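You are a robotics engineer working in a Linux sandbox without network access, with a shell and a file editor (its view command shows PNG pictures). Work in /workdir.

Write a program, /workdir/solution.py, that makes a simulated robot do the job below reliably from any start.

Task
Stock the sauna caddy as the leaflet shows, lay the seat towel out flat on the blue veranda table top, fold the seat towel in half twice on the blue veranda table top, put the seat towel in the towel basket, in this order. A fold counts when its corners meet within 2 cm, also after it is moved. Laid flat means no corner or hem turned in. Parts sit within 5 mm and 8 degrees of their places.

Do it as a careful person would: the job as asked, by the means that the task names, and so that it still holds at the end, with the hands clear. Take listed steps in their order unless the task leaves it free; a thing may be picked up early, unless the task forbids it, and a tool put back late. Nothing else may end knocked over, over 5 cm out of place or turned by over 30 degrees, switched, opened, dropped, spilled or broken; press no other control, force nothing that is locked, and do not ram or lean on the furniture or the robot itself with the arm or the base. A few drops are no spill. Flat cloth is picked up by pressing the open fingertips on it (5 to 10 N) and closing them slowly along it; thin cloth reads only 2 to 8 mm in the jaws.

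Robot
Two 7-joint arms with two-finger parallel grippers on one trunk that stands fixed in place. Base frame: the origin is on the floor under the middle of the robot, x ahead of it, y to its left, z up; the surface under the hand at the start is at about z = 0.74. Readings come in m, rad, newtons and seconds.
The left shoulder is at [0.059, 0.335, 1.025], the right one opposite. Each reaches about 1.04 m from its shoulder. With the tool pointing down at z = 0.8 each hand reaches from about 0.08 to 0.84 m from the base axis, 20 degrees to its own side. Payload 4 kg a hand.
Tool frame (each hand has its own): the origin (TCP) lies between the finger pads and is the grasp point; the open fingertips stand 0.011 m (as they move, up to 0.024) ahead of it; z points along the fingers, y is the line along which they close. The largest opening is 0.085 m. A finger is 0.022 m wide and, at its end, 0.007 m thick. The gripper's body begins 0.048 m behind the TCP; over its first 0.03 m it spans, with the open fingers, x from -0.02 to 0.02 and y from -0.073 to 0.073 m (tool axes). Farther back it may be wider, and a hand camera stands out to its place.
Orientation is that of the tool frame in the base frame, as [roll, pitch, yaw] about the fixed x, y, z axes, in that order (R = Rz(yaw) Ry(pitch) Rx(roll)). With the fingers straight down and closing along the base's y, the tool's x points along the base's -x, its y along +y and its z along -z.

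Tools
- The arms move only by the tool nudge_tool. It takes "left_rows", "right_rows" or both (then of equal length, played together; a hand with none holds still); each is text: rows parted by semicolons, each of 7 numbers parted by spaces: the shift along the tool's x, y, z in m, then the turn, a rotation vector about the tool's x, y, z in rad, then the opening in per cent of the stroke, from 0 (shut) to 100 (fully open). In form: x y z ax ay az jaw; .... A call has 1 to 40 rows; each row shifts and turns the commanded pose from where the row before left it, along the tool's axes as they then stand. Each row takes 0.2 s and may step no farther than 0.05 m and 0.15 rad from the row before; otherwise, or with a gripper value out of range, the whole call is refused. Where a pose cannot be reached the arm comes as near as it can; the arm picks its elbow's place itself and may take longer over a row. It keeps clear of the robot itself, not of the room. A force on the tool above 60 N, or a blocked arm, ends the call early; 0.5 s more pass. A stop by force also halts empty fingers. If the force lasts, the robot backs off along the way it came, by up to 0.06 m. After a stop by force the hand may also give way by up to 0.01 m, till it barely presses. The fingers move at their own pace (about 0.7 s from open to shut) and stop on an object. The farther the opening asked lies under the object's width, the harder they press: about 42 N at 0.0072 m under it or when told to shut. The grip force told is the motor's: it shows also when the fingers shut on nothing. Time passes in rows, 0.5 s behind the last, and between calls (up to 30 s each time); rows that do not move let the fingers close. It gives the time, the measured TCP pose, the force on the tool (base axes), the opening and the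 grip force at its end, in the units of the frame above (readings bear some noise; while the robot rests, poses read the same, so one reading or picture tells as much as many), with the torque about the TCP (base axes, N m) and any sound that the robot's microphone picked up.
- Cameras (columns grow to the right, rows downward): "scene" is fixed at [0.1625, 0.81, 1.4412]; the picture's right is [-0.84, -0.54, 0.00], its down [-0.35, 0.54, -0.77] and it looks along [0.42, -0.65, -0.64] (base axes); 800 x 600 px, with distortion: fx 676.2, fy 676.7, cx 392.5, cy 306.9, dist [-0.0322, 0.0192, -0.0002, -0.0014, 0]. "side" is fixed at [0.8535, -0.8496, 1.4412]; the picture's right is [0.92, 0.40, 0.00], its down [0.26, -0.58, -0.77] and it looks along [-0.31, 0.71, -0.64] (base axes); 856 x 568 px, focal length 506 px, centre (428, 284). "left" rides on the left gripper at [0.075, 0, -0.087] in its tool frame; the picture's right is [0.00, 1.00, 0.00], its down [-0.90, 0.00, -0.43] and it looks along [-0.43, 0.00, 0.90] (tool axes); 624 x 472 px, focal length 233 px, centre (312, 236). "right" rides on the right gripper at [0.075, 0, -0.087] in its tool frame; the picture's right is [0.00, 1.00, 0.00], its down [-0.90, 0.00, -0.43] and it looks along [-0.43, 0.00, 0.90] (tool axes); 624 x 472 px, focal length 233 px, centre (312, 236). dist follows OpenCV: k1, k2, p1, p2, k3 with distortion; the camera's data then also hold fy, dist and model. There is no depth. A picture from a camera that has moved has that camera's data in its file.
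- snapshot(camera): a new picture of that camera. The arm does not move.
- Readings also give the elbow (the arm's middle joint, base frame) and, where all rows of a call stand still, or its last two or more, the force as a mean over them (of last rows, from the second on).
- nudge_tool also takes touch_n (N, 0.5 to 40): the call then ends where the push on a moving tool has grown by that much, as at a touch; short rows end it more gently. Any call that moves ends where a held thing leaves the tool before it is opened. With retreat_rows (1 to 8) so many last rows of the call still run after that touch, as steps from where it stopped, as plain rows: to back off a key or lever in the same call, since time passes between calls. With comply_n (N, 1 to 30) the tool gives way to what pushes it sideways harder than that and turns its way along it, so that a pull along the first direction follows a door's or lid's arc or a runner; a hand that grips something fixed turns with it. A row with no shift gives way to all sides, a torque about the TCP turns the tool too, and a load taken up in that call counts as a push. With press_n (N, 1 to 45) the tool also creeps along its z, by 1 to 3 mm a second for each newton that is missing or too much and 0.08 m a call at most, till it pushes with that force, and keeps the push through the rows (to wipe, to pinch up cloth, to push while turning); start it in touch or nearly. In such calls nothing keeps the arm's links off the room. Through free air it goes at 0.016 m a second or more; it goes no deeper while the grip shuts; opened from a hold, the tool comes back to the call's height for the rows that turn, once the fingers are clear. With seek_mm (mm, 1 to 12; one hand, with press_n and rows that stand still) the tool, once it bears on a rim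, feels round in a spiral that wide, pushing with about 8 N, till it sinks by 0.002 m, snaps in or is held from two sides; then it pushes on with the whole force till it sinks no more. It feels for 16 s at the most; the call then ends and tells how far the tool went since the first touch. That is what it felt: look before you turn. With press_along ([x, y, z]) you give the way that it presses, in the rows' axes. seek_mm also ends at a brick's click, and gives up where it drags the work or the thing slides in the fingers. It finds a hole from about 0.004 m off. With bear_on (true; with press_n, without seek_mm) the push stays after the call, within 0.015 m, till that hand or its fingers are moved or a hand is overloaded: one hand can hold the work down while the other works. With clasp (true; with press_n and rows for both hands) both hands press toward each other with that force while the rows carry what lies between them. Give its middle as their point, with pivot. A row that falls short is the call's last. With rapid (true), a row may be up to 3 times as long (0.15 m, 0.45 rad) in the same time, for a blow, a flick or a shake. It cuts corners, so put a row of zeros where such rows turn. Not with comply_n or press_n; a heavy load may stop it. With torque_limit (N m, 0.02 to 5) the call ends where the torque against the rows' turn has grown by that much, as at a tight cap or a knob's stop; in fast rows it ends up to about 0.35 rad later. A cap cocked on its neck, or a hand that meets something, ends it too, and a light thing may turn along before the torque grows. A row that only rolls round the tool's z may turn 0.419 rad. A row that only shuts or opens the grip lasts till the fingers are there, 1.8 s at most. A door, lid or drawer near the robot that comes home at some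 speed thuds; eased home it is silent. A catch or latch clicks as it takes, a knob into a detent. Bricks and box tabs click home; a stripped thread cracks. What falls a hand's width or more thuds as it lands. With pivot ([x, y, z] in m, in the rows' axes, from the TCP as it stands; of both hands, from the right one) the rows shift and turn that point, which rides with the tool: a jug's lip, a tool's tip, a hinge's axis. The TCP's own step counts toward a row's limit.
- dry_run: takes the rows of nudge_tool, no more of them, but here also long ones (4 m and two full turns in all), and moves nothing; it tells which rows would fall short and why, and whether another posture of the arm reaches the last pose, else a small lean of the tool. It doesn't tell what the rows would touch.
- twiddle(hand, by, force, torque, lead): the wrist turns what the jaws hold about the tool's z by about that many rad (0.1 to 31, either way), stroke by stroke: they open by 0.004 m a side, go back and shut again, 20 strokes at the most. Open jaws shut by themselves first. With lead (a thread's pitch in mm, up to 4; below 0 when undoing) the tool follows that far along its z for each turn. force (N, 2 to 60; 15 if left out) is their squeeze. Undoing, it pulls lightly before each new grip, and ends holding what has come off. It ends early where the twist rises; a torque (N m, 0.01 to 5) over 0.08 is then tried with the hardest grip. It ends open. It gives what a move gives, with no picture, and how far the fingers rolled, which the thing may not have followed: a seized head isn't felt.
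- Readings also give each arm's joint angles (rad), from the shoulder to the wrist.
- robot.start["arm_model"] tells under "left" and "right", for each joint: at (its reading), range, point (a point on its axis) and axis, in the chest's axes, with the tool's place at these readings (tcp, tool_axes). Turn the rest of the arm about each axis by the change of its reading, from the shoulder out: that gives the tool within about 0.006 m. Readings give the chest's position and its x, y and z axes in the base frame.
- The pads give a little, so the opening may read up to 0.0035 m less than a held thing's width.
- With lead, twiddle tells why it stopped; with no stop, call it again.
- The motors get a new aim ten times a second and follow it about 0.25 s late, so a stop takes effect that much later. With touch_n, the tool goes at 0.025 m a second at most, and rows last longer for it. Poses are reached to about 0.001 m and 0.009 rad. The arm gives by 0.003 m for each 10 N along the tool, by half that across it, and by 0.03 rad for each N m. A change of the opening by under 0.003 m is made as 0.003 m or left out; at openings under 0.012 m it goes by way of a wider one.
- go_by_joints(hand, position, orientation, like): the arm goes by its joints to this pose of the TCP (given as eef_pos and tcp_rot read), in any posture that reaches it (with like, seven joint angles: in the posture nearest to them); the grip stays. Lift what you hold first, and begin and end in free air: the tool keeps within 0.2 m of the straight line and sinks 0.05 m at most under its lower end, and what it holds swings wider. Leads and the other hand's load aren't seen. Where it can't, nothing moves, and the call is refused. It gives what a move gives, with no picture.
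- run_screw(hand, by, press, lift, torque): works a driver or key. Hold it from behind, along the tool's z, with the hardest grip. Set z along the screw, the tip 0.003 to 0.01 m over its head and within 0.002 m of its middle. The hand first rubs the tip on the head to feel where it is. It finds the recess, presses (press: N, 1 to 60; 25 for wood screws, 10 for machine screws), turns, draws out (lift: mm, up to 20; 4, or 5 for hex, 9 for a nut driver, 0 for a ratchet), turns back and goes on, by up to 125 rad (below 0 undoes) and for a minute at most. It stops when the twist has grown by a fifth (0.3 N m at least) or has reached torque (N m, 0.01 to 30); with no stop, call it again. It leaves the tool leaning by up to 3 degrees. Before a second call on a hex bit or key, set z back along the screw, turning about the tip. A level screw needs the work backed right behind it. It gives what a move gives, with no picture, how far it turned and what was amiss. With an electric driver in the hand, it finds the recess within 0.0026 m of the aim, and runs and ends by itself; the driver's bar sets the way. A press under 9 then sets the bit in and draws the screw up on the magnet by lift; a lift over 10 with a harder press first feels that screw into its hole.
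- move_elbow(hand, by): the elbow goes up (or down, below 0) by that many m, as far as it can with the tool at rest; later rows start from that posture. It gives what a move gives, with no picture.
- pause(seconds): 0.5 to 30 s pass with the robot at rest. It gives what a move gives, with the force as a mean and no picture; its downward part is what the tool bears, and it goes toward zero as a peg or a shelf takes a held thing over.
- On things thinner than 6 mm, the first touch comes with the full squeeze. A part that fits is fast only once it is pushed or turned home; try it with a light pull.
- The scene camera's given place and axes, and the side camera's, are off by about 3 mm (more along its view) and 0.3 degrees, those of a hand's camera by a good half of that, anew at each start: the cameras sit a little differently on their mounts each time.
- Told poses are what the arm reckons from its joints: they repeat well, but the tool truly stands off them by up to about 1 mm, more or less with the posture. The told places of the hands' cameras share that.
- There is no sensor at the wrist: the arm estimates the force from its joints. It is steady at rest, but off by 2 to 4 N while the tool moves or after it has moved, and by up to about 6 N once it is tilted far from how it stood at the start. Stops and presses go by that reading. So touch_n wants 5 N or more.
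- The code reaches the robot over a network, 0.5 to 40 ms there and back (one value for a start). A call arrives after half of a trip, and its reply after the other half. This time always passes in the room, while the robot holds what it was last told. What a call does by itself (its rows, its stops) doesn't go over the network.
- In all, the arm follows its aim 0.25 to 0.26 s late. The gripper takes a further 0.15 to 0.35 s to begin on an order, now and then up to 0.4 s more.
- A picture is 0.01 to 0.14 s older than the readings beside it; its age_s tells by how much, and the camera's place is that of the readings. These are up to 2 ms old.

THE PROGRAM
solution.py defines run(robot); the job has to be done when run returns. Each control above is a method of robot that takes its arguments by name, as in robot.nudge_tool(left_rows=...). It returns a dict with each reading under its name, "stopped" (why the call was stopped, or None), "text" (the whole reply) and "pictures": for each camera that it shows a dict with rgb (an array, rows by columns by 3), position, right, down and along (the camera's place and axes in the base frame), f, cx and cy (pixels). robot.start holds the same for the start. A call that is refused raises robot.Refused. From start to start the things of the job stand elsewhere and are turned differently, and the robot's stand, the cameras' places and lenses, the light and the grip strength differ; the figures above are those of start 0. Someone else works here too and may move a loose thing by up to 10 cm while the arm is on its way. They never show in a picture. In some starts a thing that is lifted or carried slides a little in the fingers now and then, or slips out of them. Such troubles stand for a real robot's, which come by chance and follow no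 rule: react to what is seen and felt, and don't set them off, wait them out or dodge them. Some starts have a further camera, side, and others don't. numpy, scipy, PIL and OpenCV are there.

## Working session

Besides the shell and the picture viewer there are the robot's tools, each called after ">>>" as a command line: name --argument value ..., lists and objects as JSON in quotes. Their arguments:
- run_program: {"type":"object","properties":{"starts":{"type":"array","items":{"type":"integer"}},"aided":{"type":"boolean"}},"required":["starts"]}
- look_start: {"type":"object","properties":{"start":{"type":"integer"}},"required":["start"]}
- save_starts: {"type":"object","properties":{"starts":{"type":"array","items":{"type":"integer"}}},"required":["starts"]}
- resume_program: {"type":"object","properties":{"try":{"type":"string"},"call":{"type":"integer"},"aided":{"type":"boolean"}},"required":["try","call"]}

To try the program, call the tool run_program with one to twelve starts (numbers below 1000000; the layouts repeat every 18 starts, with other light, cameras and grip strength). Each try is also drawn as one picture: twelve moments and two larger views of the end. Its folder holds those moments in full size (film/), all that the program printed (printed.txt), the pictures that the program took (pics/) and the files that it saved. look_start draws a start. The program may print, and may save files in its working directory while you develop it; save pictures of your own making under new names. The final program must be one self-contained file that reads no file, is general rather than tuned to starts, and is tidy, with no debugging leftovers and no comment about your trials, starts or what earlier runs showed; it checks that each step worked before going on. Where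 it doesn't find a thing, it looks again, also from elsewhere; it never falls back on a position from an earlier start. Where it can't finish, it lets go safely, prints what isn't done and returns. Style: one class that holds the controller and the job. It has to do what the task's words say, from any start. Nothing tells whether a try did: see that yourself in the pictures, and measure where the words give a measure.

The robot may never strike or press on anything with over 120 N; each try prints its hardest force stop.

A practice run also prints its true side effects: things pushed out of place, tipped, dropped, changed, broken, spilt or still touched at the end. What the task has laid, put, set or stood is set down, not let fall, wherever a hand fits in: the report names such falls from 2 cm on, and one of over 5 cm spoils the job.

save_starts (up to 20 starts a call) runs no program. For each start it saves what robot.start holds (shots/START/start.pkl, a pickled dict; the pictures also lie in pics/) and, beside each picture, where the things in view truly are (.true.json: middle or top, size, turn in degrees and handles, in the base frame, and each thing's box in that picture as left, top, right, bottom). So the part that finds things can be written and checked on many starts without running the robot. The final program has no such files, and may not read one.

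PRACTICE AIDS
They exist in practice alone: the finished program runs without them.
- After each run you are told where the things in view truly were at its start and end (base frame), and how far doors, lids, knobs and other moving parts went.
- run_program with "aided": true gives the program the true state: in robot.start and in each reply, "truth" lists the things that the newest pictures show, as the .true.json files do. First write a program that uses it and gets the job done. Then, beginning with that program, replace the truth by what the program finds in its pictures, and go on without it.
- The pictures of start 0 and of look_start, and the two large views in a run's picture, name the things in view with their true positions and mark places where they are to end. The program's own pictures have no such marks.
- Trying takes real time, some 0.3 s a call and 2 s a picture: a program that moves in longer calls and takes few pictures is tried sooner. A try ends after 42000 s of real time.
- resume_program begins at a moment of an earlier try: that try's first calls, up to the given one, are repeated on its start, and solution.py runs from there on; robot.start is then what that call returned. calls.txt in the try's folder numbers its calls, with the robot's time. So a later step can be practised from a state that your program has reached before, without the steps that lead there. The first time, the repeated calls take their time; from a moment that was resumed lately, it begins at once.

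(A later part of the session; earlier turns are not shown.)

View /workdir/v/a.png

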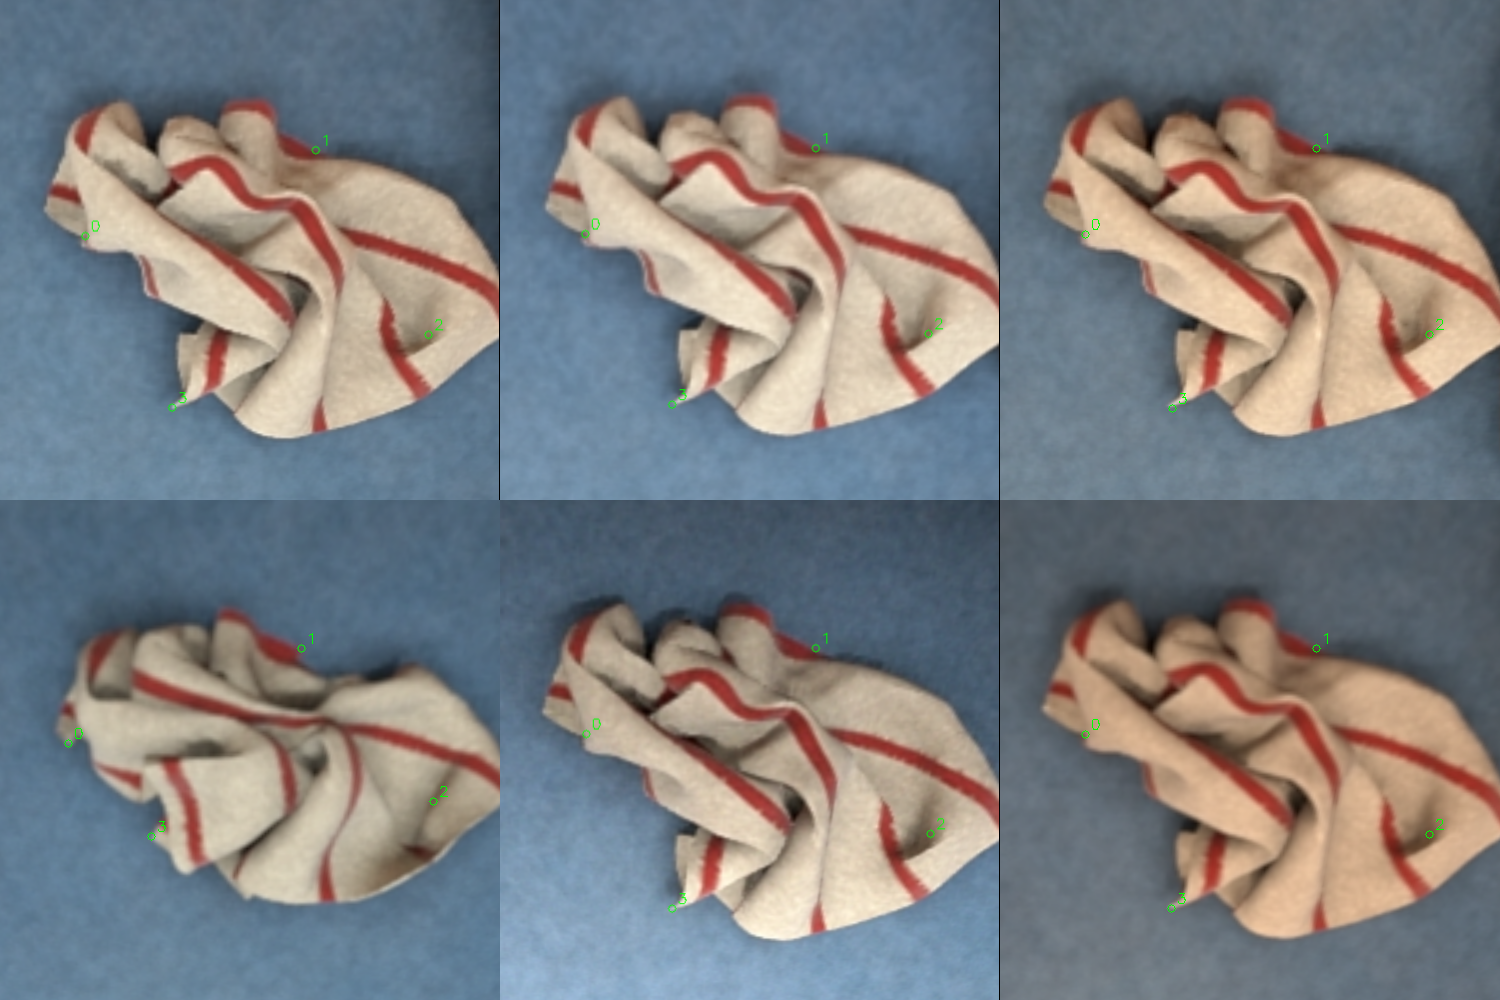

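```bash
cd /workdir; ls; ls dev; wc -l dev/*.py; cat solution.py
```

```text
dev
lg.sh
pics
runs
shots
solution.py
start0
v
__pycache__
air.py
av.py
both.py
c1.py
c2.py
cc.py
core.py
core_012.py
core_032.py
core_037.py
core_040.py
core_051.py
core_053.py
core_078.py
core_083.py
corn.py
count.txt
cp.py
crop.py
devjob.py
ex.py
f2.py
fake.py
geo.py
hp.py
ir1.py
ir10.py
ir11.py
ir12.py
ir13.py
ir14.py
ir15.py
ir16.py
ir17.py
ir18.py
ir2.py
ir3.py
ir4.py
ir5.py
ir6.py
ir7.py
ir8.py
ir9.py
last.py
layouts.pkl
lays.py
lg.py
lib0.py
mb.py
mont.py
o2.py
part.py
rd.py
res.py
rounds.py
sc.py
sc2.py
sidev.py
st.py
story.py
t1.py
t10.py
t11.py
t12.py
t13.py
t14.py
t15.py
t16.py
t17.py
t18.py
t19.py
t2.py
t3.py
t4.py
t5.py
t6.py
t7.py
t8.py
t9.py
ti.py
top.py
tw1.py
tw2.py
tw3.py
whole.py
wv.py
zoom.py
    25 dev/air.py
    12 dev/av.py
    13 dev/both.py
    36 dev/c1.py
    34 dev/c2.py
    12 dev/cc.py
  1510 dev/core.py
  1234 dev/core_012.py
  1306 dev/core_032.py
  1395 dev/core_037.py
  1408 dev/core_040.py
  1446 dev/core_051.py
  1397 dev/core_053.py
  1427 dev/core_078.py
  1494 dev/core_083.py
    10 dev/corn.py
    52 dev/cp.py
     8 dev/crop.py
    52 dev/devjob.py
    85 dev/ex.py
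    56 dev/f2.py
    25 dev/fake.py
    20 dev/geo.py
     8 dev/hp.py
    25 dev/ir1.py
    29 dev/ir10.py
    37 dev/ir11.py
    13 dev/ir12.py
    53 dev/ir13.py
    19 dev/ir14.py
    32 dev/ir15.py
    27 dev/ir16.py
    26 dev/ir17.py
    25 dev/ir18.py
    41 dev/ir2.py
    17 dev/ir3.py
    70 dev/ir4.py
    27 dev/ir5.py
    35 dev/ir6.py
    32 dev/ir7.py
    21 dev/ir8.py
    30 dev/ir9.py
     6 dev/last.py
    16 dev/lays.py
    16 dev/lg.py
    56 dev/lib0.py
    34 dev/mb.py
    16 dev/mont.py
   106 dev/o2.py
     8 dev/part.py
    28 dev/rd.py
    41 dev/res.py
    16 dev/rounds.py
    51 dev/sc.py
     9 dev/sc2.py
    10 dev/sidev.py
     3 dev/st.py
    25 dev/story.py
    16 dev/t1.py
    16 dev/t10.py
    13 dev/t11.py
    15 dev/t12.py
    33 dev/t13.py
    26 dev/t14.py
    37 dev/t15.py
    12 dev/t16.py
    19 dev/t17.py
    44 dev/t18.py
    13 dev/t19.py
    20 dev/t2.py
    22 dev/t3.py
    17 dev/t4.py
    20 dev/t5.py
    32 dev/t6.py
    25 dev/t7.py
    14 dev/t8.py
    16 dev/t9.py
    41 dev/ti.py
    12 dev/top.py
    96 dev/tw1.py
   141 dev/tw2.py
    51 dev/tw3.py
    30 dev/whole.py
     8 dev/wv.py
     9 dev/zoom.py
 14863 total
import sys; sys.path.insert(0, '/workdir/dev')
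from whole import run
```

```bash
cd /workdir/dev; cat whole.py; cat part.py; cat res.py
```

```text
"""whole job with logs"""
from ex import *
import os
class W(R):
    LIMIT = 3600
    ROUNDS = 14; DEPTH = 0.046; SWEEP0 = ((0.006, 0.01),); SWEEP1 = ((0.012, 0.01), (0.046, 0.016)); SWEEP2 = ((0.004, 0.014), (0.004, 0.05)); SKEW = 0.003; OVER1 = 0.0; ASIDE = 0.011; OVER2 = -0.004; DIAG = 0.77
    MARGIN = 0.06; ALTERNATE = False; STAMP = False; INSET2 = 0.07
    def inspect(s, tag, corners):
        c = s.true_corners(tag)
        if tag != 'flat':
            d = cdist(c, c) + np.eye(4)
            s.note('==', tag, spread(c) if tag == 'quarter' else np.sort(np.round(1000 * d.min(1)))[::2])
        s.note('AT', tag, s.robot.n)
    def pinch(s, *a, **k):
        ok = super().pinch(*a, **k); s.save(); return ok
    def finish(s):
        s.look_down('right', s.basket[:2], 0.95); s.park('right'); c = s.true_corners('stowed'); t = s.truth()
        way = unit(c.mean(0)[:2] - t['centre'][:2])
        s.note('== stowed', spread(c), 'dir', round(np.degrees(wrap(bearing(way) - s.basket[2] + bearing(TOWEL)))), 'centre', np.round(1000 * within(s.basket, t['centre'][:2])))
def main(j):
    k = counter()
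    j.__dict__.update(v := dict(ALTERNATE=k % 2 == 1, INSET2=(0.07, 0.055)[k // 2 % 2])); j.note('VAR', v)
    j.home('right')
    ok = j.stock_caddy(); j.note('STOCKED', ok)
    j.park('left')
    if ok and j.find_site():
        done = j.tend_towel()
        if done: j.finish()
        print('done', done)
run = guard(main, W)
"""the towel stage from a resumed state"""
from whole import *
def main(j):
    k = counter(); v = VARIANTS[k % len(VARIANTS)]
    j.restore(v.get('FROM', '012_start11')); j.__dict__.update(v); j.note('VAR', v)
    if j.tend_towel(v['STAGE']): j.finish()
VARIANTS = [dict(STAGE=SMOOTHED, ROUNDS=3)]
run = guard(main, W)
"""set a job up for a resumed try"""
from devjob import *
import re
class R(Dev):
    DEPTH=0.002; INSET=0.012; GAP=0.04; ROUNDS=6; FOLD_GAP=0.04
    def restore(s, run):
        log = open(f'/workdir/runs/{run}/log.txt').read(); f = lambda t: np.array(t.split(), float)
        m = re.findall(r'calibrated \[(.*?)\] \S+ \[(.*?)\]', log)[-1]
        s.caddy = f(m[0]); s.mount['left'] = f(m[1]) / 1000
        s.leaflet = f(re.findall(r'leaflet \[(.*?)\]', log)[-1]); s.basket = f(re.findall(r'basket \[(.*?)\]', log)[-1])
        s.front = float(re.findall(r'front ([\d.]+)', log)[-1]); s.site = f(re.findall(r'site \[(.*?)\]', log)[-1])
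        s.stocked = list(PARTS)
        s.note('calibrated', s.caddy, 1, s.mount['left'] * 1000); s.note('leaflet', s.leaflet); s.note('front', s.front, 'basket', s.basket); s.note('site', s.site); s.note('STOCKED')
        for h in SIDE:
            s.goal[h] = s.goal[h]._replace(yaw=s.wrist_yaw(h, s.goal[h], s.goal[h].yaw)[0])
    def truth(s):
        return (s.things('seat towel') or [None])[0]
    def tell(s, tag):
        t = s.truth()
        if t: s.note('T', tag, 'open', t['lies_open'], 'top', t['top_z'], t['own_corners'])
    def true_corners(s, tag=None):
        s.robot.snapshot(camera='scene')
        c = np.array(s.truth()['own_corners'])
        if tag: s.note('C', tag, np.round((c - (0, 0, 0.741)) * 1000).astype(int).tolist(), s.truth()['top_z'])
        return c
    def peek(s, *hands):
        for h in hands: s.look(h)
    def side(s, place, way=(0.0, 1.0), hand='right', lean=0.55, lift=0.05):
        way = np.array(way); old = s.goal[hand]
        yaw = s.wrist_yaw(hand, place, bearing(way))[0]
        s.go(hand, s.leaning(hand, place, 0.13, yaw, STROKE), s.leaning(hand, place, lift, yaw, STROKE, lean * way), rest=2); s.look(hand)
        s.go(hand, s.leaning(hand, place, 0.13, yaw, STROKE))
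    def scene(s):
        s.robot.snapshot(camera='scene')
def guard(fn, cls=R):
    def run(robot):
        j = cls(robot)
        try: fn(j)
        except Exception: j.note(traceback.format_exc())
        finally: j.save()
    return run
```

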